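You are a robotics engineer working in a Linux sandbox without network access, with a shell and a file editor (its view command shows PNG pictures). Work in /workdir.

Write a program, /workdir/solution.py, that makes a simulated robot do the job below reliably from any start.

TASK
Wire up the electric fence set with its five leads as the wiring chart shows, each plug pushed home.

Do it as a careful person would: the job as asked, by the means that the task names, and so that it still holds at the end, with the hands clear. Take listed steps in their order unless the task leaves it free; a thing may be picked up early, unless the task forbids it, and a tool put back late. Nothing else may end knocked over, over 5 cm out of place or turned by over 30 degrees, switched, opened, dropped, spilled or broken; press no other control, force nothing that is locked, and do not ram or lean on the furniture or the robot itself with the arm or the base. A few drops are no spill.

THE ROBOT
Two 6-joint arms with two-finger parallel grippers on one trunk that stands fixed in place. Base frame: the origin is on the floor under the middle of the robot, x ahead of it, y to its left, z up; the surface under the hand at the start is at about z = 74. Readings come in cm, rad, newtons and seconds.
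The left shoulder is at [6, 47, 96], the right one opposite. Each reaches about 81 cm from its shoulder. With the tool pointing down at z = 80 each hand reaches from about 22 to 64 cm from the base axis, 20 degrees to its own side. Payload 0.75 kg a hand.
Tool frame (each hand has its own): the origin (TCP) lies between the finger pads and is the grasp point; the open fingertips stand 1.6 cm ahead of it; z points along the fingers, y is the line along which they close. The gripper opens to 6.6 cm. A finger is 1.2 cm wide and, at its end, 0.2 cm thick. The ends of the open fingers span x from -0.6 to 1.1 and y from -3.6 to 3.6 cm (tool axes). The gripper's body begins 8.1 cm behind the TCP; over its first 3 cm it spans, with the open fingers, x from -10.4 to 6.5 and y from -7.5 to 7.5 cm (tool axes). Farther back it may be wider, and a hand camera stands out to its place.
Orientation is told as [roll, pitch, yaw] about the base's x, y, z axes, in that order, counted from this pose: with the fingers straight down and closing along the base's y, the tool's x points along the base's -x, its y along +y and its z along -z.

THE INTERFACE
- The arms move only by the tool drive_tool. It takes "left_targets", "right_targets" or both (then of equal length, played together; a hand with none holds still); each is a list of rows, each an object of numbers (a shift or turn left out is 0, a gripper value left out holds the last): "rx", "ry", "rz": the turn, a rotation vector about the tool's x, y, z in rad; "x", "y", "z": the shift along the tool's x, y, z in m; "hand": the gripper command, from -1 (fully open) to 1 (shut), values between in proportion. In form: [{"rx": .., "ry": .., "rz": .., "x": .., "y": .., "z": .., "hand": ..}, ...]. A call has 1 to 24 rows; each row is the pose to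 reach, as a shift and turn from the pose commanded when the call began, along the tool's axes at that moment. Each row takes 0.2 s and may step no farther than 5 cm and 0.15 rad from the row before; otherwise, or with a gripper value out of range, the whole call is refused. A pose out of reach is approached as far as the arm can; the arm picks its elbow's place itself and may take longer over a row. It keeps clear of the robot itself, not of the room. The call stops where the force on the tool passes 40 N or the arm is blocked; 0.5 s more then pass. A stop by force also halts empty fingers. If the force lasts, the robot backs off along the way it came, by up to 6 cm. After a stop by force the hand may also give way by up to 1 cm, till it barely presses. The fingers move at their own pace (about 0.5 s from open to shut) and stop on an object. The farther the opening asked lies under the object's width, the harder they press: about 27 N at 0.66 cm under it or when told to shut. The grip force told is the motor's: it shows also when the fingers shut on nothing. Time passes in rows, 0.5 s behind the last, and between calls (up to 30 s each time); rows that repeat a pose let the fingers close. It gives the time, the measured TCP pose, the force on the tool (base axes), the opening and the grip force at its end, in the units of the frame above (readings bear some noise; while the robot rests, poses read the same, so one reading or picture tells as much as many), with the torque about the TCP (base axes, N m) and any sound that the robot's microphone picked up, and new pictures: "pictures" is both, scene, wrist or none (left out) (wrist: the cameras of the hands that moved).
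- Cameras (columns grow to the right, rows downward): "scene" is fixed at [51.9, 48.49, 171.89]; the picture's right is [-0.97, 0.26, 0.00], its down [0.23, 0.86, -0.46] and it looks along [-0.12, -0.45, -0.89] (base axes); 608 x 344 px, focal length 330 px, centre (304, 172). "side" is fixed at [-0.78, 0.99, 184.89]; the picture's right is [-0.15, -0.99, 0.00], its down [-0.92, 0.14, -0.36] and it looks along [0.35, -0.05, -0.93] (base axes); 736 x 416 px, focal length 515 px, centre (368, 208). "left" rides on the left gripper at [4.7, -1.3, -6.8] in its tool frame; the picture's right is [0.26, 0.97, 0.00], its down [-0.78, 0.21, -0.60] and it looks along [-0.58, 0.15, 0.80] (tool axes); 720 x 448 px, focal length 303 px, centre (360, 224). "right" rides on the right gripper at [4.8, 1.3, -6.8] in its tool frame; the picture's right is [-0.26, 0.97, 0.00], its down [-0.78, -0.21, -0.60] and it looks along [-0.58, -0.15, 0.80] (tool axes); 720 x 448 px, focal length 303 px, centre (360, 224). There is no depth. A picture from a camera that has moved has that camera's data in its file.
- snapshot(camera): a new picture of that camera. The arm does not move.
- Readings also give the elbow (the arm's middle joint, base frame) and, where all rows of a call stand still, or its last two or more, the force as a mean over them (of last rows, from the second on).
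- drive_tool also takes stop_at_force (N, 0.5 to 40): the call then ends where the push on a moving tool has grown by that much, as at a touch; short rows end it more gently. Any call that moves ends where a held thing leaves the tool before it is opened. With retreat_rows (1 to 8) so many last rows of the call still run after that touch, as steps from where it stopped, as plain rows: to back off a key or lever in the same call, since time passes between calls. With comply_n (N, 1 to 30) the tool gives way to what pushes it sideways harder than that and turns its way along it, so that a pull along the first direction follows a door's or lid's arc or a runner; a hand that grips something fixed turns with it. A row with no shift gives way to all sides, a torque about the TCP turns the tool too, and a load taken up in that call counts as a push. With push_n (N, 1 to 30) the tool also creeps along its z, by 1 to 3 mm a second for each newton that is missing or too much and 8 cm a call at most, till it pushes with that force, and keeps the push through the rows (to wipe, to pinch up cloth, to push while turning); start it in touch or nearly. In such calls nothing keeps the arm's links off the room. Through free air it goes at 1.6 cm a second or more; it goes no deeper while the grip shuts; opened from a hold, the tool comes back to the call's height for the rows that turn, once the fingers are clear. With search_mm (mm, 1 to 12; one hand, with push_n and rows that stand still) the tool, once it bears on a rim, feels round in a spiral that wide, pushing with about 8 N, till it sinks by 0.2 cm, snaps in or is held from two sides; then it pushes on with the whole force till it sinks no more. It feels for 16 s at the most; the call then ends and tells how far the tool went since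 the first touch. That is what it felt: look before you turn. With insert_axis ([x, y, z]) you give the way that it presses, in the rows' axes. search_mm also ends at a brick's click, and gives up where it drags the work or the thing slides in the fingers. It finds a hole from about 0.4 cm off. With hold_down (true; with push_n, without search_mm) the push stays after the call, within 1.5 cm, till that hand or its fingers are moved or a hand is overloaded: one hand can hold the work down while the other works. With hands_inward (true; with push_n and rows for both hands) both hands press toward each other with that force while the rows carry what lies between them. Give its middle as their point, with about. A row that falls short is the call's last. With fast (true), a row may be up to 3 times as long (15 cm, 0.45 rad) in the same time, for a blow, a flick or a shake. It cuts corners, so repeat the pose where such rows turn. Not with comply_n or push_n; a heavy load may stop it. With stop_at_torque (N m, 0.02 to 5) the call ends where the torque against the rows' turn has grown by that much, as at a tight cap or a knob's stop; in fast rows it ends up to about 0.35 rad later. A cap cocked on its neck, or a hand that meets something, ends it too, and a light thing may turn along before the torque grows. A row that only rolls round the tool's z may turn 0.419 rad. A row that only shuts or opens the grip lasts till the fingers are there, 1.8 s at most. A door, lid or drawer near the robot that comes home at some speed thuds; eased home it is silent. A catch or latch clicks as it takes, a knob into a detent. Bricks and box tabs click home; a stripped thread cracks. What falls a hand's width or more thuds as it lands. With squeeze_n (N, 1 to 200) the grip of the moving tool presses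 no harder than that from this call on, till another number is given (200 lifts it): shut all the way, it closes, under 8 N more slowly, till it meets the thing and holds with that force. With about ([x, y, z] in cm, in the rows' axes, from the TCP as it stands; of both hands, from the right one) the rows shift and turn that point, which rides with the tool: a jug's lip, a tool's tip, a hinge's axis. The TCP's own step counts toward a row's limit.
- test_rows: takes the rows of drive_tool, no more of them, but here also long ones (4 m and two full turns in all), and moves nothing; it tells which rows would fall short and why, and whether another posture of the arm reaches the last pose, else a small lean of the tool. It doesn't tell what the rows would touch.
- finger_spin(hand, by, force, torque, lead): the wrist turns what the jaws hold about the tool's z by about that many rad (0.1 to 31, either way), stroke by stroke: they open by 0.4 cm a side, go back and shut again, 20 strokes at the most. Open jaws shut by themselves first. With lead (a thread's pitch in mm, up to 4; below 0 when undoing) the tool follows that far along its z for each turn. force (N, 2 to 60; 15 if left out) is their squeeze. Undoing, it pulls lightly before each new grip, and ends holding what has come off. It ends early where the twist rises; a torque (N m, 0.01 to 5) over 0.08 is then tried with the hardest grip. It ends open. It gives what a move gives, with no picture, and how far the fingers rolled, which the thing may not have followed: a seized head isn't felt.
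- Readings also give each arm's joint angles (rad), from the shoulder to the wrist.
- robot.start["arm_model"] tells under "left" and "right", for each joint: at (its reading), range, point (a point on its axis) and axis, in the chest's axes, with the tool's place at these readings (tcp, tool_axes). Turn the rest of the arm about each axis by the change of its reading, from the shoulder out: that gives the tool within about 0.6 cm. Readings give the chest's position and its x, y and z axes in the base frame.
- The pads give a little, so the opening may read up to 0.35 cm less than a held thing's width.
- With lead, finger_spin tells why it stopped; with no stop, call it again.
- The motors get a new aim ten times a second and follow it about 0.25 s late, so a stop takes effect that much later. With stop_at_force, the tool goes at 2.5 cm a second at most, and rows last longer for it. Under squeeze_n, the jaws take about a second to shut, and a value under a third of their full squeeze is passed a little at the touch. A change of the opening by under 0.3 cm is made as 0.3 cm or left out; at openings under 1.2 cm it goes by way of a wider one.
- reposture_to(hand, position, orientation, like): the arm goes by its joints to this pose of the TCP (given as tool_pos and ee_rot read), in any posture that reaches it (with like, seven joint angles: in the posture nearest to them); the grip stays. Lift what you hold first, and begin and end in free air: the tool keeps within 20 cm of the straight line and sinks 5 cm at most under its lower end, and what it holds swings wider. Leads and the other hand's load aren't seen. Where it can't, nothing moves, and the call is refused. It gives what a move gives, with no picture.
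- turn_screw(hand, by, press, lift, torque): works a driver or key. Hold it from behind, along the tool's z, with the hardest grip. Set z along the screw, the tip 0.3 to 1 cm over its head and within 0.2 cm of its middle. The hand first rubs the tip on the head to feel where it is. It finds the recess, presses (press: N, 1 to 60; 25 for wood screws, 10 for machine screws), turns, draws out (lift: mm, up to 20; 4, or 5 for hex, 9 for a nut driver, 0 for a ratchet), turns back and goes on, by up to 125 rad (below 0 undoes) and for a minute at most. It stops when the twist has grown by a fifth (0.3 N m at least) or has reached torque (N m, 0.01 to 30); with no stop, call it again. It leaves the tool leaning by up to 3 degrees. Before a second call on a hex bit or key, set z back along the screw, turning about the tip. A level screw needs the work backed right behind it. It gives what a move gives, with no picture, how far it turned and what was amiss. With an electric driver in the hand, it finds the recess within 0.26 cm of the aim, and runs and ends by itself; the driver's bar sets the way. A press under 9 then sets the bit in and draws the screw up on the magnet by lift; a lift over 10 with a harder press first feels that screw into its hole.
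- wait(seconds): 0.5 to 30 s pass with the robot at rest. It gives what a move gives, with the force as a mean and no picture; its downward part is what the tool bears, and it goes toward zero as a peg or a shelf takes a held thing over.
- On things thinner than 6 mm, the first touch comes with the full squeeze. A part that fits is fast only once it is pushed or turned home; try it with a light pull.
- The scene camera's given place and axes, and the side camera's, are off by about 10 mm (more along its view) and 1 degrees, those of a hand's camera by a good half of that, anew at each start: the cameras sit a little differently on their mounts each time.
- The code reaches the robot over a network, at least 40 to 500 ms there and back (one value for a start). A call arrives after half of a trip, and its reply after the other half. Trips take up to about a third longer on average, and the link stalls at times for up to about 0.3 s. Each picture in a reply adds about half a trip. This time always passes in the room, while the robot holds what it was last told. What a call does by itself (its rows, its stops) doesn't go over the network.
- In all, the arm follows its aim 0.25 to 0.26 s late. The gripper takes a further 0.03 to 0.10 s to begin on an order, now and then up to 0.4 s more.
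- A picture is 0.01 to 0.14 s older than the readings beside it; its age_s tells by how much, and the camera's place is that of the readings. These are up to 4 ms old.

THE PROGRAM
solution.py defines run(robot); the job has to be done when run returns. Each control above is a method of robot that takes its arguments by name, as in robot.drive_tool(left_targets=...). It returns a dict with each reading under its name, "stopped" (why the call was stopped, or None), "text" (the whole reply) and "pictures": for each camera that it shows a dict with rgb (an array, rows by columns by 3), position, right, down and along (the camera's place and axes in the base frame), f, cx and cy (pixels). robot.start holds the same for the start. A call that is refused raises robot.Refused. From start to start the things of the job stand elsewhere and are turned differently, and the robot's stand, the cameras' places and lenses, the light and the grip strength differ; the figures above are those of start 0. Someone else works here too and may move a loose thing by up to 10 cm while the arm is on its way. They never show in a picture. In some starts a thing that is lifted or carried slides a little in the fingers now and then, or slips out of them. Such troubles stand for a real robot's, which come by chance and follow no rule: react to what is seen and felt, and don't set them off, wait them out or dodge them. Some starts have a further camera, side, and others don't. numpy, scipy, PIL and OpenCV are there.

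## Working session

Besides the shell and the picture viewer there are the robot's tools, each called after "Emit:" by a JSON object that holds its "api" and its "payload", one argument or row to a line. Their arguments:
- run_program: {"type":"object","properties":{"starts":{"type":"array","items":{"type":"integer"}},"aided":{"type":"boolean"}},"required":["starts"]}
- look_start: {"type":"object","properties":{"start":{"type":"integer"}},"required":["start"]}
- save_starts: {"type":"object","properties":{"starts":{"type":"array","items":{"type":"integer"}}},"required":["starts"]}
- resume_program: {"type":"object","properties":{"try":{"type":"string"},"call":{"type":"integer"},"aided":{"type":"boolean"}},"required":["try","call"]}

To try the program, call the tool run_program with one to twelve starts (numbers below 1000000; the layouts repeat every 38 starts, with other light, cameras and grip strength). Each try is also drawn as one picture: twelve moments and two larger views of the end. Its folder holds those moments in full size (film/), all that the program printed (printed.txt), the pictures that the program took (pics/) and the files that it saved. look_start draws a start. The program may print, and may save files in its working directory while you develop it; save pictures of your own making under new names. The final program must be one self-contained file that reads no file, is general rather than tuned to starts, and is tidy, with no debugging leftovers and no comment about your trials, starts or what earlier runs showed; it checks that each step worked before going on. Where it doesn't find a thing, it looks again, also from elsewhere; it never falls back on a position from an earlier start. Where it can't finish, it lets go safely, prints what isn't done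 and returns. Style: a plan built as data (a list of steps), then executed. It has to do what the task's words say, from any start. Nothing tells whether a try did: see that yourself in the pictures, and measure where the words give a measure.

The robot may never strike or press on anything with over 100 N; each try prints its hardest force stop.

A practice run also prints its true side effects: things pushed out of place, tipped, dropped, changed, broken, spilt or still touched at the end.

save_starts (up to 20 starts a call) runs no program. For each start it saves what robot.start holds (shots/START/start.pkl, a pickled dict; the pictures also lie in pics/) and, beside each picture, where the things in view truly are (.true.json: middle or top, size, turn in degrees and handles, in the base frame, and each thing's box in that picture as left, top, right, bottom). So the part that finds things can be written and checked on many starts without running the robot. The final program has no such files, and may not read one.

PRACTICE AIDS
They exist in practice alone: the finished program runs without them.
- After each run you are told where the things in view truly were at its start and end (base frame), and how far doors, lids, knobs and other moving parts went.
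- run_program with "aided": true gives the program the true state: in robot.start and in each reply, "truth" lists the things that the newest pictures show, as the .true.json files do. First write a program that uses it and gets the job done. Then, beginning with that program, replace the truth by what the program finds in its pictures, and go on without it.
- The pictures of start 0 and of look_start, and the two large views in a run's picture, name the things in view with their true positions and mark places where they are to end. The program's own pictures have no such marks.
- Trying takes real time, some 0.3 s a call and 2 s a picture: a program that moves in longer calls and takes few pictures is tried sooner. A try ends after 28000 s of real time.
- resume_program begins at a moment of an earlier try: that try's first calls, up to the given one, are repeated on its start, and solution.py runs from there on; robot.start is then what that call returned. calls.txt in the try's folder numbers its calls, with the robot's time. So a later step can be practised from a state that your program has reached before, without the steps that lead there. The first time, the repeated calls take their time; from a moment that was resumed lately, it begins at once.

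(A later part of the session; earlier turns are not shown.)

```bash
cd /workdir; ls; wc -l src/*.py; ls runs | tail -3
```

```text
dev
pics
runs
shots
solution.py
src
src_024
src_029
src_036
src_037
src_049
src_050
src_051
src_052
src_v1
start0
  143 src/p1.py
  596 src/p2.py
  200 src/p3.py
  219 src/p4.py
  567 src/p5.py
   24 src/x_cal.py
   17 src/x_exp.py
   13 src/x_k.py
   15 src/x_push.py
   27 src/x_sing.py
    9 src/x_survey.py
    6 src/x_two.py
 1836 total
052_start136
052_start137
052_start144
```

```bash
cd /workdir; cat src/p1.py src/p2.py
```

```text
"""Wire up the electric fence set: five leads, ten plugs, each pushed home.

Lengths are in cm and angles in rad unless a name says otherwise. Everything is found with the
hand cameras. A plug is picked with the gripper leaning back over its cord, stood upright, lined
up with the socket in the picture, lowered into the hole and pushed until it snaps.
"""
import collections
import itertools
from dataclasses import dataclass, replace

import cv2
import numpy as np
from scipy.optimize import least_squares
from scipy.spatial.transform import Rotation

# ------------------------------------------------------------------------------------- geometry

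X_AXIS, Z_AXIS = np.eye(3)[[0, 2]]
FINGERS_DOWN = np.diag([-1.0, 1.0, -1.0])


def norm(v):
    return np.linalg.norm(v, axis=-1)


def unit(v):
    return v / norm(v)[..., None]


def dot(a, b):
    return (a * b).sum(-1, keepdims=True)


def rotation(vector):
    return Rotation.from_rotvec(vector).as_matrix()


def rotation_vector(matrix):
    return Rotation.from_matrix(matrix).as_rotvec()


def grid(*spans):
    """All combinations of the given values, one a row."""
    return np.array(list(itertools.product(*spans)), float)


def about(axis, angle):
    """Rotation matrices about the coordinate axis 0, 1 or 2, for any array of angles."""
    i, j = (axis + 1) % 3, (axis + 2) % 3
    matrix = np.zeros(np.shape(angle) + (3, 3))
    matrix[..., axis, axis] = 1
    matrix[..., i, i] = matrix[..., j, j] = np.cos(angle)
    matrix[..., j, i] = np.sin(angle)
    matrix[..., i, j] = -np.sin(angle)
    return matrix


def turn_onto(a, b):
    """The shortest rotation that takes the direction a to the direction b."""
    axis = np.cross(a, b)
    return rotation(axis / (norm(axis) + 1e-12) * np.arctan2(norm(axis), a @ b))


def heading(angle):
    return np.stack([np.cos(angle), np.sin(angle), np.zeros_like(angle)], -1)


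def facing(yaw_degrees, pitch_degrees):
    return about(2, np.radians(yaw_degrees)) @ about(1, np.radians(pitch_degrees)) @ FINGERS_DOWN


# ----------------------------------------------------------------------------------- kinematics

UPPER_ARM, ELBOW_BEND, FOREARM, HAND = np.hypot(30, 6), np.arctan2(6, 30), 30.0, 20.0
SHOULDER = {"left": np.array([6.0, 47, 96]), "right": np.array([6.0, -47, 96])}
JOINT_SIGN = {"left": np.array([-1, 1, 1, -1, 1, -1]), "right": np.ones(6)}
# The wrist is kept bent to one side, since the arm cannot be steered through a straight wrist.
JOINT_LOW = np.array([-3.054, -1.815, 0.035, -3.054, 0.14, -3.054])
JOINT_HIGH = np.array([3.054, 1.222, 3.107, 3.054, 2.199, 3.054])
JOINT_PLAY = np.array([3, 18.5, 8, 3, 4, 0.5]) * 1e-3  # how far friction holds a joint back
JOINT_STIFFNESS = np.array([146, 205, 300, 40, 85, 14])  # N m for each rad that it is held back


def forward(side, joints):
    """The tool's place and axes, and the elbow's place, for any array of postures."""
    q = np.moveaxis(joints * JOINT_SIGN[side], -1, 0)
    waist = about(2, q[0])
    elbow = SHOULDER[side] + UPPER_ARM * (waist @ about(1, q[1] + ELBOW_BEND))[..., 2]
    forearm = waist @ about(1, q[1] + q[2])
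    axes = forearm @ about(2, q[3]) @ about(1, q[4]) @ about(2, q[5])
    return elbow + FOREARM * forearm[..., 2] + HAND * axes[..., 2], axes, elbow


def inverse(side, place, axes):
    """The postures for any array of tool poses; NaN where one is too far."""
    wrist = place - HAND * axes[..., 2] - SHOULDER[side]
    span = norm(wrist)
    span = np.where((span > 12) & (span < UPPER_ARM + FOREARM - 0.05), span, np.nan)
    slope = np.arctan2(norm(wrist[..., :2]), wrist[..., 2])
    waist = np.arctan2(wrist[..., 1], wrist[..., 0])
    upper = slope - np.arccos((UPPER_ARM**2 + span**2 - FOREARM**2) / (2 * UPPER_ARM * span))
    lower = slope + np.arccos((FOREARM**2 + span**2 - UPPER_ARM**2) / (2 * FOREARM * span))
    rest = np.swapaxes(about(2, waist) @ about(1, lower), -1, -2) @ axes
    joints = [waist, upper - ELBOW_BEND, lower - upper + ELBOW_BEND,
              np.arctan2(rest[..., 1, 2], rest[..., 0, 2]),
              np.arccos(np.clip(rest[..., 2, 2], -1, 1)),
              np.arctan2(rest[..., 2, 1], -rest[..., 2, 0])]
    return np.stack(np.broadcast_arrays(*joints), -1) * JOINT_SIGN[side]


def strides(side, postures):
    """How far the tool shifts and turns from each posture to the next."""
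    places, axes, _ = forward(side, np.array(postures))
    turns = rotation_vector(axes[1:] @ np.swapaxes(axes[:-1], 1, 2))
    return norm(np.diff(places, axis=0)), norm(turns)


def wrist_turn(one, other):
    """How far the wrist's joints turn between postures; very far for an impossible one."""
    return np.nan_to_num(abs(one - other)[..., 3:].sum(-1), nan=1e4)


def jacobian(side, joints, point=np.zeros(3)):
    """How a point of the tool shifts, and how the tool turns, with each joint."""
    place, axes, _ = forward(side, joints + 1e-5 * np.eye(7, 6))
    spot = place + axes @ point
    return np.hstack([spot[:6] - spot[6], rotation_vector(axes[:6] @ axes[6].T)]).T / 1e-5


def swing(side, start, end, count=24):
    """Postures from start to end: the tool point goes straight, the wrist joints turn evenly."""
    share = np.linspace(0, 1, count + 1)[:, None]
    first, last = forward(side, np.array([start, end]))[0]
    wanted, joints = first + share * (last - first), start + share * (end - start)
    for _ in range(8):
        place = forward(side, joints[:, None] + 1e-4 * np.eye(4, 6) * [[1], [1], [1], [0]])[0]
        slope = (place[:, :3] - place[:, 3:]) / 1e-4
        normal = slope @ np.swapaxes(slope, 1, 2) + 4 * np.eye(3)
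        step = np.linalg.solve(normal, slope @ (wanted - place[:, 3])[..., None])[..., 0]
        joints[:, :3] += np.clip(step, -0.25, 0.25)
    return joints


# ------------------------------------------------------------------- pictures and outline fitting


@dataclass
class Calibration:
    """The joints' true angles less their readings, and the camera's pose in the tool's frame."""
    offsets: np.ndarray
    camera: np.ndarray
    camera_axes: np.ndarray

    def corrected(self, by):
        """With six more offsets, and the camera turned round the fingertips by three angles."""
        turn, tips = rotation(by[6:]), np.array([FINGER_MIDDLE, 0, FINGER_END])
        return Calibration(self.offsets + by[:6], tips + turn @ (self.camera - tips),
                           turn @ self.camera_axes)


class View:
    """One picture of a hand camera. faint is the gradient at which an edge counts half."""

    def __init__(self, picture, arm, faint):
        self.arm, self.readings, self.opening = arm, arm.readings, arm.opening
        self.focal = picture["f"]
        self.centre = np.array([picture["cx"], picture["cy"]]) - 0.5
        self.image = cv2.GaussianBlur(picture["rgb"].astype(np.float32), (0, 0), 0.7)
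        self.size = np.array(self.image.shape[1::-1])
        self.faint, self.edge_maps = faint, {}
        self.locate(arm.calibration)

    def locate(self, calibration):
        """Places the picture in the base frame."""
        joints = self.readings + calibration.offsets
        self.tool_place, self.tool_axes, _ = forward(self.arm.side, joints)
        self.place = self.tool_place + self.tool_axes @ calibration.camera
        self.axes = self.tool_axes @ calibration.camera_axes
        return self

    def project(self, points):
        local = (points - self.place) @ self.axes
        return local[..., :2] / np.maximum(local[..., 2:], 0.5) * self.focal + self.centre

    def inside(self, pixels):
        return ((pixels >= 1) & (pixels <= self.size - 2)).all(-1)

    @staticmethod
    def sample(image, pixels):
        flat = pixels.reshape(-1, pixels.shape[-2], 2).astype(np.float32)
        values = cv2.remap(image, flat[..., 0], flat[..., 1], cv2.INTER_LINEAR,
                           borderMode=cv2.BORDER_REPLICATE)
        return values.reshape(pixels.shape[:-1] + image.shape[2:])

    def colours_at(self, places):
        """The colours of an array of places, and which of them are in view."""
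        pixels = self.project(places)
        free = self.sample(self.past_fingers(), pixels) > 0
        return self.sample(self.image, pixels), self.inside(pixels) & free

    def plan_view(self, height, low, high, step):
        """The picture as a map of a level plane: places, their colours, and which are in view."""
        x, y = np.meshgrid(np.arange(low[0], high[0], step), np.arange(low[1], high[1], step),
                           indexing="ij")
        places = np.dstack([x, y, np.full(x.shape, height)])
        return places, *self.colours_at(places)

    def past_fingers(self):
        """A mask of the pixels that the fingers leave free."""
        mask = np.ones(self.image.shape[:2], np.uint8)
        for side in (-1, 1):
            corners = finger_corners(self.opening, side, (0, 5.5))
            pixels = self.project(self.tool_place + corners @ self.tool_axes.T)
            cv2.fillConvexPoly(mask, cv2.convexHull(pixels.astype(np.int32)), 0)
        return cv2.erode(mask, np.ones((5, 5)))

    def outline(self, points, tangents):
        """Pixels and normals of outline points."""
        pixels = self.project(points)
        along = unit(self.project(points + 0.01 * tangents) - pixels + 1e-9)
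        return pixels, np.stack([along[..., 1], -along[..., 0]], -1)

    def support(self, outline, blur=0.7):
        """For each outline point, how well an edge of its direction shows there (-1 to 1)."""
        if blur not in self.edge_maps:
            gx, gy = (cv2.Sobel(self.image, -1, *order) / 8 for order in ((1, 0), (0, 1)))
            xx, xy, yy = (gx * gx).sum(2), (gx * gy).sum(2), (gy * gy).sum(2)
            doubled = np.dstack([xx - yy, 2 * xy]) / (xx + yy + self.faint**2)[..., None]
            self.edge_maps[blur] = cv2.GaussianBlur(doubled, (0, 0), blur)
        pixels, normals = self.outline(*outline)
        found, nx, ny = self.sample(self.edge_maps[blur], pixels), normals[..., 0], normals[..., 1]
        agreement = found[..., 0] * (nx * nx - ny * ny) + found[..., 1] * 2 * nx * ny
        return agreement * self.inside(pixels)

    def nearest_edges(self, pixels, normals, reach):
        """Offset and strength of the best edge across each outline point."""
        offsets = np.arange(-reach - 1, reach + 1.01, 0.25)
        profile = self.sample(self.image, pixels[:, None] + offsets[:, None] * normals[:, None])
        strength, offsets = norm(profile[:, 4:] - profile[:, :-4]), offsets[2:-2]
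        middle = strength[:, 1:-1]
        peak = (middle >= strength[:, 2:]) & (middle > strength[:, :-2])
        merit = np.sqrt(middle) * peak * np.exp(-0.5 * (offsets[1:-1] / reach) ** 2)
        rows, best = np.arange(len(pixels)), np.clip(merit.argmax(1) + 1, 2, len(offsets) - 3)
        before, top, after = (strength[rows, best + k] for k in (-2, 0, 2))
        fine = np.clip(0.5 * (before - after) / np.minimum(before - 2 * top + after, -1e-3), -1, 1)
        return offsets[best] + 0.5 * fine, top * (merit.max(1) > 0) * self.inside(pixels)


def search_outline(views, model, spread, count=500, seed=0):
    """Coarse search for the parameters at which model(parameters, view) lies on edges."""
    random, spread = np.random.default_rng(seed), np.array(spread)
    trials = random.normal(0, 1, (3 * count, len(spread))) * spread
    trials[0] = 0
    for blur in (3, 2, 2, 1.5, 1, 1, 0.7):
        merit = np.mean([view.support(model(trials, view), blur).mean(-1) for view in views], 0)
        merit -= 0.004 * ((trials / spread) ** 2).sum(1)
        best = trials[np.argsort(-merit)[:count // 20]]
        one, other = best[random.integers(len(best), size=(2, count))]
        trials = (best.repeat(20, 0) + 0.5 * (one - other) * random.random((count, 1))
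                  + random.normal(0, 0.02, one.shape) * spread)
        trials[0] = best[0]
    return trials[0]


def fit_outline(views, model, start, spread, reaches=(4, 3, 2, 2, 1.5, 1.5)):
    """Robust fit of a model's outline to the edges near it. Gives parameters and their support."""
    values, prior = np.array(start, float), 1 / np.array(spread) ** 2
    for reach in reaches:
        offsets, strengths, slopes = [], [], []
        for view in views:
            points, tangents = model(values + 1e-4 * np.eye(len(values) + 1, len(values)), view)
            pixels, normals = view.outline(points[-1], tangents[-1])
            offset, strength = view.nearest_edges(pixels, normals, reach)
            offsets.append(offset)
            strengths.append(strength / (1.25 * view.faint))
            slopes.append(((view.project(points[:-1]) - pixels) * normals).sum(-1).T / 1e-4)
        offset, strength, slope = map(np.concatenate, (offsets, strengths, slopes))
        step = np.zeros(len(values))
        for power in (1, 1, 2, 2, 2, 2):
            miss = (offset - slope @ step) / (reach / 4)
            weight = strength**2 / (strength**2 + 1) / (1 + miss**2) ** power / 0.4**2
            step = np.linalg.solve(slope.T @ (weight[:, None] * slope) + np.diag(prior),
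                                   slope.T @ (weight * offset) - prior * values)
        values = values + step
    return values, np.mean([view.support(model(values[None], view)).mean() for view in views])


# ------------------------------------------------------------------------------ camera and fingers

FINGER_END, FINGER_MIDDLE, FINGER_HALF_WIDTH = 1.6, 0.25, 0.48  # tool z and x of a fingertip


def finger_corners(opening, side, depths):
    """The corners of one finger's cross-sections at some depths behind its tip (tool axes)."""
    depth, outer, edge = grid(depths, (0, 1), (1, -1)).T
    out = opening / 2 - 0.02 + np.where(outer, 0.26 + 0.44 * depth, 0.05 * depth)
    return np.column_stack([FINGER_MIDDLE + edge * (FINGER_HALF_WIDTH + 0.21 * depth), side * out,
                            FINGER_END - depth])


def finger_outline(shift, view):
    """The outline of both fingertips for a camera that sits off by shift (tool axes)."""
    camera = (view.place - view.tool_place) @ view.tool_axes
    edges = []
    for side in (-1, 1):
        corners = finger_corners(view.opening, side, (0, 3))
        inner_face_shows = side * camera[1] < 0 or view.opening > 5
        pairs = ((2, 6), (0, 1), (1, 5)) if inner_face_shows else ((2, 6),)
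        edges += [(corners[i], corners[j] - corners[i]) for i, j in pairs]
    share = np.linspace(0.08, 0.92, 14)[:, None]
    points = np.vstack([start + share * run for start, run in edges])
    tangents = np.vstack([np.tile(run, (len(share), 1)) for _, run in edges]) @ view.tool_axes.T
    points = view.tool_place + (points - shift[:, None]) @ view.tool_axes.T
    return points, np.broadcast_to(tangents, points.shape)


def find_camera_mount(views):
    """Where the camera truly sits, from the fingertips at several openings, and the support."""
    axes, spread = views[0].arm.calibration.camera_axes, (0.42, 0.42, 0.8)

    def model(shift, view):
< truncated lines 322-424 >
...e(errors, len(arms))]

    def solution(values):
        calibrations = {arm: arm.calibration.corrected(by)
                        for arm, by in zip(arms, values[3:].reshape(-1, 9))}
        for view in views:
            view.locate(calibrations[view.arm])
        return values[:3] + NOMINAL_BOARD, calibrations

    def misses(values, sightings):
        row = socket_row(solution(values)[0])
        pixels = [view.project(row[k]) - pixel for view, k, pixel in sightings]
        return np.r_[values / spread, np.ravel(pixels) / 1.2]

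    values = np.zeros(len(spread))
    for _ in range(3):
        sightings = [(view, *seen) for view in views for seen in identify_sockets(view).items()]
        for loss in ("soft_l1", "cauchy"):
            values = least_squares(misses, values, loss=loss, f_scale=2, args=(sightings,)).x
        solution(values)
        log("   fit: %d dots, median miss %.2f px, max %.1f" % (len(sightings), np.median(m := abs(misses(values, sightings)[len(spread):])) * 1.2, m.max() * 1.2), np.degrees(values[3:]))  #D
    return solution(values)


def ring_outline(centre):
    """The rim of a socket's ring and of its dark hole."""
    angles = np.r_[np.arange(48) / 48, np.arange(24) / 24] * 2 * np.pi
    radius, height = np.repeat([[RING_RADIUS, 0], [HOLE_RADIUS, 0.035]], [48, 24], 0).T[..., None]
    points = centre[..., None, :] + height * Z_AXIS + radius * heading(angles)
    return points, np.broadcast_to(heading(angles + np.pi / 2), points.shape)


def find_ring(view, centre, spread):
    """A socket's centre near the given one, and the merit of the find."""
    def model(shift, _):
        return ring_outline(centre + shift)

    def fitted(start):
        shift, support = fit_outline([view], model, start, spread)
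        hole, ring = (colour_around(view, centre + shift, radius).mean() for radius in (0.15, 0.75))
        log("     ring candidate", centre + shift, "support %.2f dark %.2f" % (support, 1 - hole / (ring + 10)))  #D
        return centre + shift, support * np.clip(2 - 2 * hole / (ring + 10), 0, 1)

    reach = 5 * np.array(spread[:2])
    dots, _ = find_dark_dots(view, centre[2], centre[:2] - reach - 1, centre[:2] + reach + 1)
    starts = [shift for shift in dots - centre if (abs(shift[:2]) < reach).all()][:2]
    starts.append(search_outline([view], model, spread))
    return max(map(fitted, starts), key=lambda result: result[1])


# ------------------------------------------------------------------------------------ the plugs

PIN_LENGTH, PIN_RADIUS, BODY_LENGTH, BODY_RADIUS, BOOT_LENGTH = 2.99, 0.309, 2.585, 0.685, 1.0
DIPS = (0, -0.3, 0.45, 0.9)  # the slants at which a loose plug is looked for
# hue and its tolerance in degrees, and the least saturation
HUES = {"yellow": (56, 20, 0.22), "blue": (220, 22, 0.3), "red": (1, 14, 0.45),
        "green": (120, 45, 0.25)}


@dataclass
class Plug:
    """front is where the pin leaves the body; axis points to the pin's tip."""
    front: np.ndarray
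    axis: np.ndarray
    merit: float = 0.0
    seen_from: np.ndarray = None

    def at(self, distance):
        return self.front + distance * self.axis

    @property
    def middle(self):
        return self.at(-BODY_LENGTH / 2)

    @property
    def rear(self):
        return self.at(-BODY_LENGTH - BOOT_LENGTH)

    @property
    def tip(self):
        return self.at(PIN_LENGTH)

    @property
    def dip(self):
        return np.arcsin(-self.axis[2])

    @property
    def plane(self):
        """The normal of the plane through the axis and the camera that saw it."""
        return unit(np.cross(self.middle - self.seen_from, self.axis))

    @property
    def floor(self):
        """The height of its lowest point."""
        return self.middle[2] - BODY_RADIUS - rise_at(self.dip)

    def raised(self, by):
        """The same sighting, slid along the line of sight to another height."""
        sight = self.middle - self.seen_from
        return replace(self, front=self.front + sight * by / sight[2])

    def dipped(self, dip):
        """The same plug, turned about its middle to another slant."""
        axis = np.cos(dip) * unit(self.axis * [1, 1, 0]) - np.sin(dip) * Z_AXIS
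        return replace(self, front=self.middle + axis * BODY_LENGTH / 2, axis=axis)

    def settled(self):
        """The same sighting, resting on its ground if it seems to be near it or under it."""
        gap = self.floor - ground_under(self.middle)
        return self.raised(-gap) if gap < 0.4 else self


def ground_under(point):
    """The height of what a loose plug at a point lies on: the table, or the top of a box."""
    return SOCKET_TOP if point[2] > SOCKET_TOP - 0.5 else TABLE


def plug_outline(front, axis, camera):
    """The outline of pin, body and boot as seen from camera, for any array of poses."""
    front, axis = front[..., None, :], axis[..., None, :]
    ahead = dot(camera - front, axis)
    toward = camera - front - ahead * axis
    distance, toward = norm(toward)[..., None], unit(toward)
    across = np.cross(axis, toward)
    boot = np.linspace(0.2, 0.85, 5)
    along = np.r_[np.linspace(0.15, PIN_LENGTH - 0.42, 16),
                  np.linspace(-0.15, 0.15 - BODY_LENGTH, 16),
                  -BODY_LENGTH - boot * BOOT_LENGTH][:, None]
    radius = np.r_[[PIN_RADIUS] * 16, [BODY_RADIUS] * 16, 0.4 - 0.13 * boot][:, None]
    lean = np.minimum(radius / distance, 1)
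    middle = front + along * axis + radius * lean * toward
    parts = [(middle + side * radius * np.sqrt(1 - lean**2) * across, axis + 0 * along)
             for side in (-1, 1)]
    angles = np.linspace(-1, 1, 10)[:, None]
    cos, sin = np.cos(angles), np.sin(angles)
    for at, faces_camera in ((0, ahead > 0), (-BODY_LENGTH, ahead < -BODY_LENGTH)):
        rim = np.where(faces_camera, -toward, toward)
        parts.append((front + at * axis + BODY_RADIUS * (cos * rim + sin * across),
                      cos * across - sin * rim))
    ball = front + (PIN_LENGTH - PIN_RADIUS) * axis
    onward = np.cross(across, unit(camera - ball))
    parts.append((ball + PIN_RADIUS * (sin * across - cos * onward), cos * across + sin * onward))
    return tuple(np.concatenate(part, -2) for part in zip(*parts))


def fit_plug(view, plug, across, spread, seeds=0, above=0.0):
    """A plug's pose near the given one, with its support as merit.

    spread: shift along the axis, across it (the given way) and the third way; tilt both ways.
    above: the height under which the plug is hidden.
    """
    shown = plug_outline(plug.front, plug.axis, view.place)[0][:, 2] > above
    third = unit(np.cross(plug.axis, across))
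    frame = np.array([plug.axis, np.cross(third, plug.axis), third])

    def pose(values):
        return plug.front + values[..., :3] @ frame, unit(plug.axis + values[..., 3:] @ frame[1:])

    def model(values, _):
        return [part[..., shown, :] for part in plug_outline(*pose(values), view.place)]

    starts = [np.zeros(5)] + [search_outline([view], model, spread, seed=k) for k in range(seeds)]
    values, support = max((fit_outline([view], model, start, spread) for start in starts),
                          key=lambda result: result[1])
    return Plug(*pose(values), support, view.place)


def seating_gap(view, hole):
    """How high a plug stands over the ring of its socket, and the support of that reading."""
    points, tangents = plug_outline(hole, -Z_AXIS, view.place)
    shown = points[:, 2] > hole[2] - 0.01
    rim, rim_tangents = (part[:48] for part in ring_outline(hole))
    toward = unit((view.place - hole) * [1, 1, 0])
    free = (rim - hole) @ toward > -0.5
    lifted = np.r_[np.ones(shown.sum()), np.zeros(free.sum())][:, None] * Z_AXIS
    points = np.vstack([points[shown], rim[free]])
    tangents = np.vstack([tangents[shown], rim_tangents[free]])

    def fitted(gap):
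        def model(values, _):
            moved = points + values[..., None, :3] + (gap + values[..., None, 3:]) * lifted
            return moved, np.broadcast_to(tangents, moved.shape)

        spread = (0.15, 0.15, 0.15, 0.25)
        values, support = fit_outline([view], model, search_outline([view], model, spread), spread)
        log("     gap candidate", values[:3], "%.2f support %.2f" % (gap + values[3], support))  #D
        return gap + values[3], support

    return max(map(fitted, np.arange(0, PIN_LENGTH - 0.5, 0.6)), key=lambda result: result[1])


def likeness(colours, seen, colour):
    """How much each pixel looks like a plug's colour, like its grey pin and like its black boot."""
    def against_wood(part):
        weight = wood + 1e-3
        return part * cv2.blur(weight, (61, 61)) / cv2.blur(wood * part + 5e-4, (61, 61))

    hue, saturation, value = np.moveaxis(cv2.cvtColor(colours / 255, cv2.COLOR_RGB2HSV), -1, 0)
    wood = np.float32(seen & (hue > 12) & (hue < 48) & (saturation > 0.15))
    grey = np.clip((0.8 - against_wood(saturation)) / 0.25, 0, 1)
    black = grey * np.clip((0.9 - against_wood(value)) / 0.28, 0, 1)
    if colour == "black":
        return black, grey, black
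    middle, tolerance, least = HUES[colour]
    off = abs((hue - middle + 180) % 360 - 180) / tolerance
    body = np.clip((1 - off) / 0.35, 0, 1) * np.clip((saturation - least) / 0.1 + 0.5, 0, 1)
    return body, grey, black


def cord_shows(views, colour, one, other):
    """The least share of its width that the cord between two places on the table shows anywhere.

    It is next to nothing where another cord lies on top.
    """
    across = np.outer(np.arange(-6, 6, 0.08), unit(np.cross(other - one, Z_AXIS)))
    places = np.linspace(one, other, 200)[:, None] + across
    shares = np.ma.masked_all((len(views), len(places)))
    for row, view in enumerate(views):
        colours, seen = view.colours_at(places)
        widths, whole = likeness(colours, seen, colour)[0].sum(1), seen[:, 25:-25].all(1)
        if whole.sum() > 40 and np.median(widths[whole]) > 1:
            shares[row, whole] = widths[whole] / np.median(widths[whole])
    return np.ma.median(shares, 0).filled(1).min()


class PlugFinder:
    """A picture as a map of where plugs of one colour lie on a level floor, within a rectangle."""
    STEP = 0.125

    def __init__(self, view, colour, low, high, floor):
        self.view, self.height = view, floor + BODY_RADIUS
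        self.places, colours, seen = view.plan_view(self.height, low - 5, high + 5, self.STEP)
        body, self.grey, self.black = np.float32(likeness(colours, seen, colour)) * seen
        gaps = cv2.getStructuringElement(cv2.MORPH_ELLIPSE, (7, 7))
        self.body, self.seen = cv2.morphologyEx(body, cv2.MORPH_CLOSE, gaps), np.float32(seen)
        self.within = ((self.places[..., :2] >= low) & (self.places[..., :2] <= high)).all(-1)

    def blobs(self):
        """The middles of patches of the colour that are about as large as a plug's body."""
        near, far = (cv2.GaussianBlur(self.body, (0, 0), cm / self.STEP) for cm in (0.45, 1.2))
        blob = near - far
        peaks = (blob == cv2.dilate(blob, np.ones((17, 17)))) & (blob > 0.25) & self.within
        return self.places[peaks][np.argsort(-blob[peaks])]

    def colour_merit(self, fronts, axes):
        """How well the colours suit plugs in these poses; 0 where they do not."""
        camera = self.view.place
        sides = unit(np.cross(fronts - camera, axes))

        def mean(image, alongs, acrosses=(0,)):
            along, across = grid(alongs, acrosses).T[..., None]
            rays = fronts[:, None] + along * axes[:, None] + across * sides[:, None] - camera
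            spots = camera + rays * (self.height - camera[2]) / np.minimum(rays[..., 2:], -0.1)
            return View.sample(image, (spots - self.places[0, 0])[..., 1::-1] / self.STEP).mean(1)

        length, pin = np.linspace(-2.4, -0.25, 6), np.linspace(0.9, 2.7, 6)
        body = mean(self.body, length, (-0.45, 0, 0.45)) - mean(self.body, length, (-1.2, 1.2))
        metal = mean(self.grey, pin, (-0.15, 0.15)) - mean(self.grey, pin, (-0.9, 0.9))
        cord = mean(self.body, pin) + mean(self.body, (3.6, 4.0))
        boot = mean(self.black, (-3.0, -3.3)) - mean(self.black, (0.4, 0.7))
        ends = 0.4 * metal - 0.25 * cord + 0.3 * boot
        in_view = mean(self.seen, np.linspace(-3, 2, 6), (-0.7, 0.7)) > 0.7
        return (body + ends) * (in_view & (body > 0.45) & (ends > 0.08))

    def fit(self, plug, spread, least=0.0):
        """The pose near a plug's that suits edges and colours best; edges may be a shadow's.

        least is the colour merit that is granted in any case.
        """
        across, fits = unit(np.cross(plug.middle - self.view.place, plug.axis)), []
        for seeds in (0, 1):
            fit = fit_plug(self.view, plug, across, spread, seeds)
            colours = max(least, self.colour_merit(fit.front[None], fit.axis[None])[0])
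            log("     candidate", fit.middle, fit.axis, "dip %.2f colour %.2f support %.2f" % (plug.dip, colours, fit.merit))  #D
            fits.append(replace(fit, merit=fit.merit * colours * (fit.merit > 0.27)))
        return by_merit(fits)[0]

    def readings(self, blob, dip):
        """The best fits of a plug at one slant to a blob, pointing either way."""
        turn, slide, sway = grid(np.radians(range(0, 360, 6)), np.linspace(-0.9, 0.9, 7),
                                 (-0.15, 0, 0.15)).T[..., None]
        ray, axes = blob - self.view.place, np.cos(dip) * heading(turn[:, 0]) - np.sin(dip) * Z_AXIS
        fronts = (blob + ray / ray[2] * rise_at(dip) + (slide + BODY_LENGTH / 2) * axes
                  + sway * unit(np.cross(ray, axes)))
        merits = self.colour_merit(fronts, axes)
        reversed_ones = np.cos(turn[:, 0] - turn[merits.argmax()]) < 0
        for k in {merits.argmax(), (merits * reversed_ones).argmax()}:
            if merits[k] > 0.75 * merits.max():
                spread = (0.4, 0.3, 0.3 + 1.2 * abs(dip), 0.12, 0.06 + 0.25 * abs(dip))
                plug = self.fit(Plug(fronts[k], axes[k]), spread)
                if plug.merit > 0 and abs(plug.dip - dip) < 0.4:
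                    yield replace(plug, merit=plug.merit * (1 - 0.2 * abs(dip)))

    def find(self, dips, possible=lambda place: True):
        """The plugs in view at places where there may be one, the most certain first."""
        return distinct(plug for blob in itertools.islice(filter(possible, self.blobs()), 8)
                        for dip in dips for plug in self.readings(blob, dip))


def rise_at(dip):
    """How high the cord holds the middle of a slanting plug that rests on its pin or its boot."""
    return max(0, 4 * np.sin(dip) - 0.4, -2.8 * np.sin(dip) - 0.25)


def by_merit(plugs):
    return sorted(plugs, key=lambda plug: -plug.merit)


def distinct(plugs):
    """The most certain of each group of sightings of one plug."""
    kept = []
    for plug in by_merit(plugs):
        if all(norm((plug.middle - other.middle)[:2]) > 4 for other in kept):
            kept.append(plug)
    return kept
```

```bash
cd /workdir; sed -n 170,290p src/p2.py
```

```text
    points = view.tool_place + (points - shift[:, None]) @ view.tool_axes.T
    return points, np.broadcast_to(tangents, points.shape)


def find_camera_mount(views):
    """Where the camera truly sits, from the fingertips at several openings, and the support."""
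    axes, spread = views[0].arm.calibration.camera_axes, (0.42, 0.42, 0.8)

    def model(shift, view):
        return finger_outline(shift @ axes.T, view)

    shift, support = fit_outline(views, model, search_outline(views, model, spread), spread)
    return axes @ shift, support


# ------------------------------------------------------------------------------------ the board

TABLE, SOCKET_TOP = 74.0, 80.22  # heights
TABLE_EDGE = 20.0  # x
RING_RADIUS, HOLE_RADIUS = 1.11, 0.366
# The sockets from the robot's left to its right: name, distance along the row, and the warmth
# (red less blue, over their sum) of the box that carries it.
SOCKETS = [
    ("PAINEL SOL", 0.0, 0.05),
    ("BATERIA 12 V", 10.5, 0.05),
    ("REGULADOR SOL", 21.3, -0.45),
    ("REGULADOR BAT", 26.5, -0.45),
    ("REGULADOR CARGA", 31.7, -0.45),
    ("ELETRIFICADOR 12 V", 40.8, 0.7),
    ("ELETRIFICADOR CERCA", 47.5, 0.7),
    ("ELETRIFICADOR TERRA", 53.2, 0.7),
    ("TESTE CERCA", 64.0, 0.12),
    ("TESTE TERRA", 70.0, 0.12),
]
SOCKET_NAMES, ROW, BOX_WARMTH = (np.array(column) for column in zip(*SOCKETS))
NOMINAL_BOARD = np.array([55.0, 27, 0])  # only for keeping clear of it till it has been seen


@dataclass(frozen=True)
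class Lead:
    colour: str
    sockets: tuple
    cord: float  # how far the cord reaches between the boots without pulling


WIRING_CHART = [
    Lead("yellow", ("PAINEL SOL", "REGULADOR SOL"), 26.0),
    Lead("blue", ("BATERIA 12 V", "REGULADOR BAT"), 26.0),
    Lead("black", ("REGULADOR CARGA", "ELETRIFICADOR 12 V"), 19.0),
    Lead("red", ("ELETRIFICADOR CERCA", "TESTE CERCA"), 26.0),
    Lead("green", ("ELETRIFICADOR TERRA", "TESTE TERRA"), 26.0),
]


def socket_row(board):
    """The sockets' places for a board at (x, y of the first socket, turn)."""
    return np.array([board[0], board[1], SOCKET_TOP]) + np.outer(ROW, heading(board[2] - np.pi / 2))


def find_dark_dots(view, height, low, high):
    """Places and merits of what looks like a socket's hole on a level plane, the best first."""
    places, colours, seen = view.plan_view(height, low, high, 0.1)
    grey = cv2.GaussianBlur((colours.min(2) + colours.mean(2)) / 2, (0, 0), 0.8)
    reach = norm(np.moveaxis(np.mgrid[-12:13, -12:13], 0, -1))
    ring = ((reach > 6.5) & (reach < 8.5)).astype(np.uint8)
    darkest, brightest = cv2.erode(grey, ring), cv2.dilate(grey, ring)
    merit = (darkest - grey - 0.5 * (brightest - darkest)) / (brightest + 30) * seen
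    peaks = np.argwhere((merit == cv2.dilate(merit, np.ones((15, 15)))) & (merit > 0.06))
    peaks = tuple(peaks[np.argsort(-merit[tuple(peaks.T)])[:16]].T)
    return places[peaks], merit[peaks]


def colour_around(view, centres, radius):
    """The median colour on a level circle round each centre."""
    circle = radius * heading(np.linspace(0, 2 * np.pi, 16, endpoint=False))
    return np.median(view.sample(view.image, view.project(centres[..., None, :] + circle)), -2)


def identify_sockets(view):
    """Which socket shows at which pixel, from the row's spacing and the boxes' colours."""
    spots, merit = find_dark_dots(view, SOCKET_TOP, (42, -62), (70, 45))
    if len(spots) < 4:
        return {}
    red, _, blue = colour_around(view, spots, 1.6).T
    off_colour = (red - blue) / (red + blue + 20) - BOX_WARMTH[:, None]
    vote = np.minimum(merit / 0.25, 1) * (0.2 + np.exp(-(off_colour / 0.3) ** 2))
    best, found = 3.5, {}
    for a, b in itertools.permutations(spots, 2):
        if a[1] - b[1] < 8 or abs(a[0] - b[0]) > 0.2 * (a[1] - b[1]):
            continue
        for i, j in itertools.combinations(range(len(ROW)), 2):
            stretch = np.log(norm(a - b) / (ROW[j] - ROW[i]))
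            if abs(stretch) > 0.2:
                continue
            miss = norm((a + np.outer((ROW - ROW[i]) / (ROW[j] - ROW[i]), b - a))[:, None] - spots)
            total = (np.exp(-0.5 * (miss / 0.6) ** 2) * vote).max(1).sum() - 20 * stretch**2
            if total > best:
                best = total
                found = {k: view.project(spots[row.argmin()])
                         for k, row in enumerate(miss) if row.min() < 1.1}
    return found if len(found) >= 4 else {}


def fit_board(views):
    """The board's place and each arm's calibration, from the sockets that the views show.

    Each round places the views better, so that more sockets are told apart in the next. They
    stay placed as the last round has it.
    """
    arms = list(dict.fromkeys(view.arm for view in views))
    errors = np.radians([1, 0.6, 0.8, 2.5, 1.5, 2.5, 0.5, 0.5, 0.5])  # of joints and camera
    spread = np.r_[50, 50, 0.02, np.tile(errors, len(arms))]

    def solution(values):
        calibrations = {arm: arm.calibration.corrected(by)
                        for arm, by in zip(arms, values[3:].reshape(-1, 9))}
        for view in views:
            view.locate(calibrations[view.arm])
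        return values[:3] + NOMINAL_BOARD, calibrations

    def misses(values, sightings):
```

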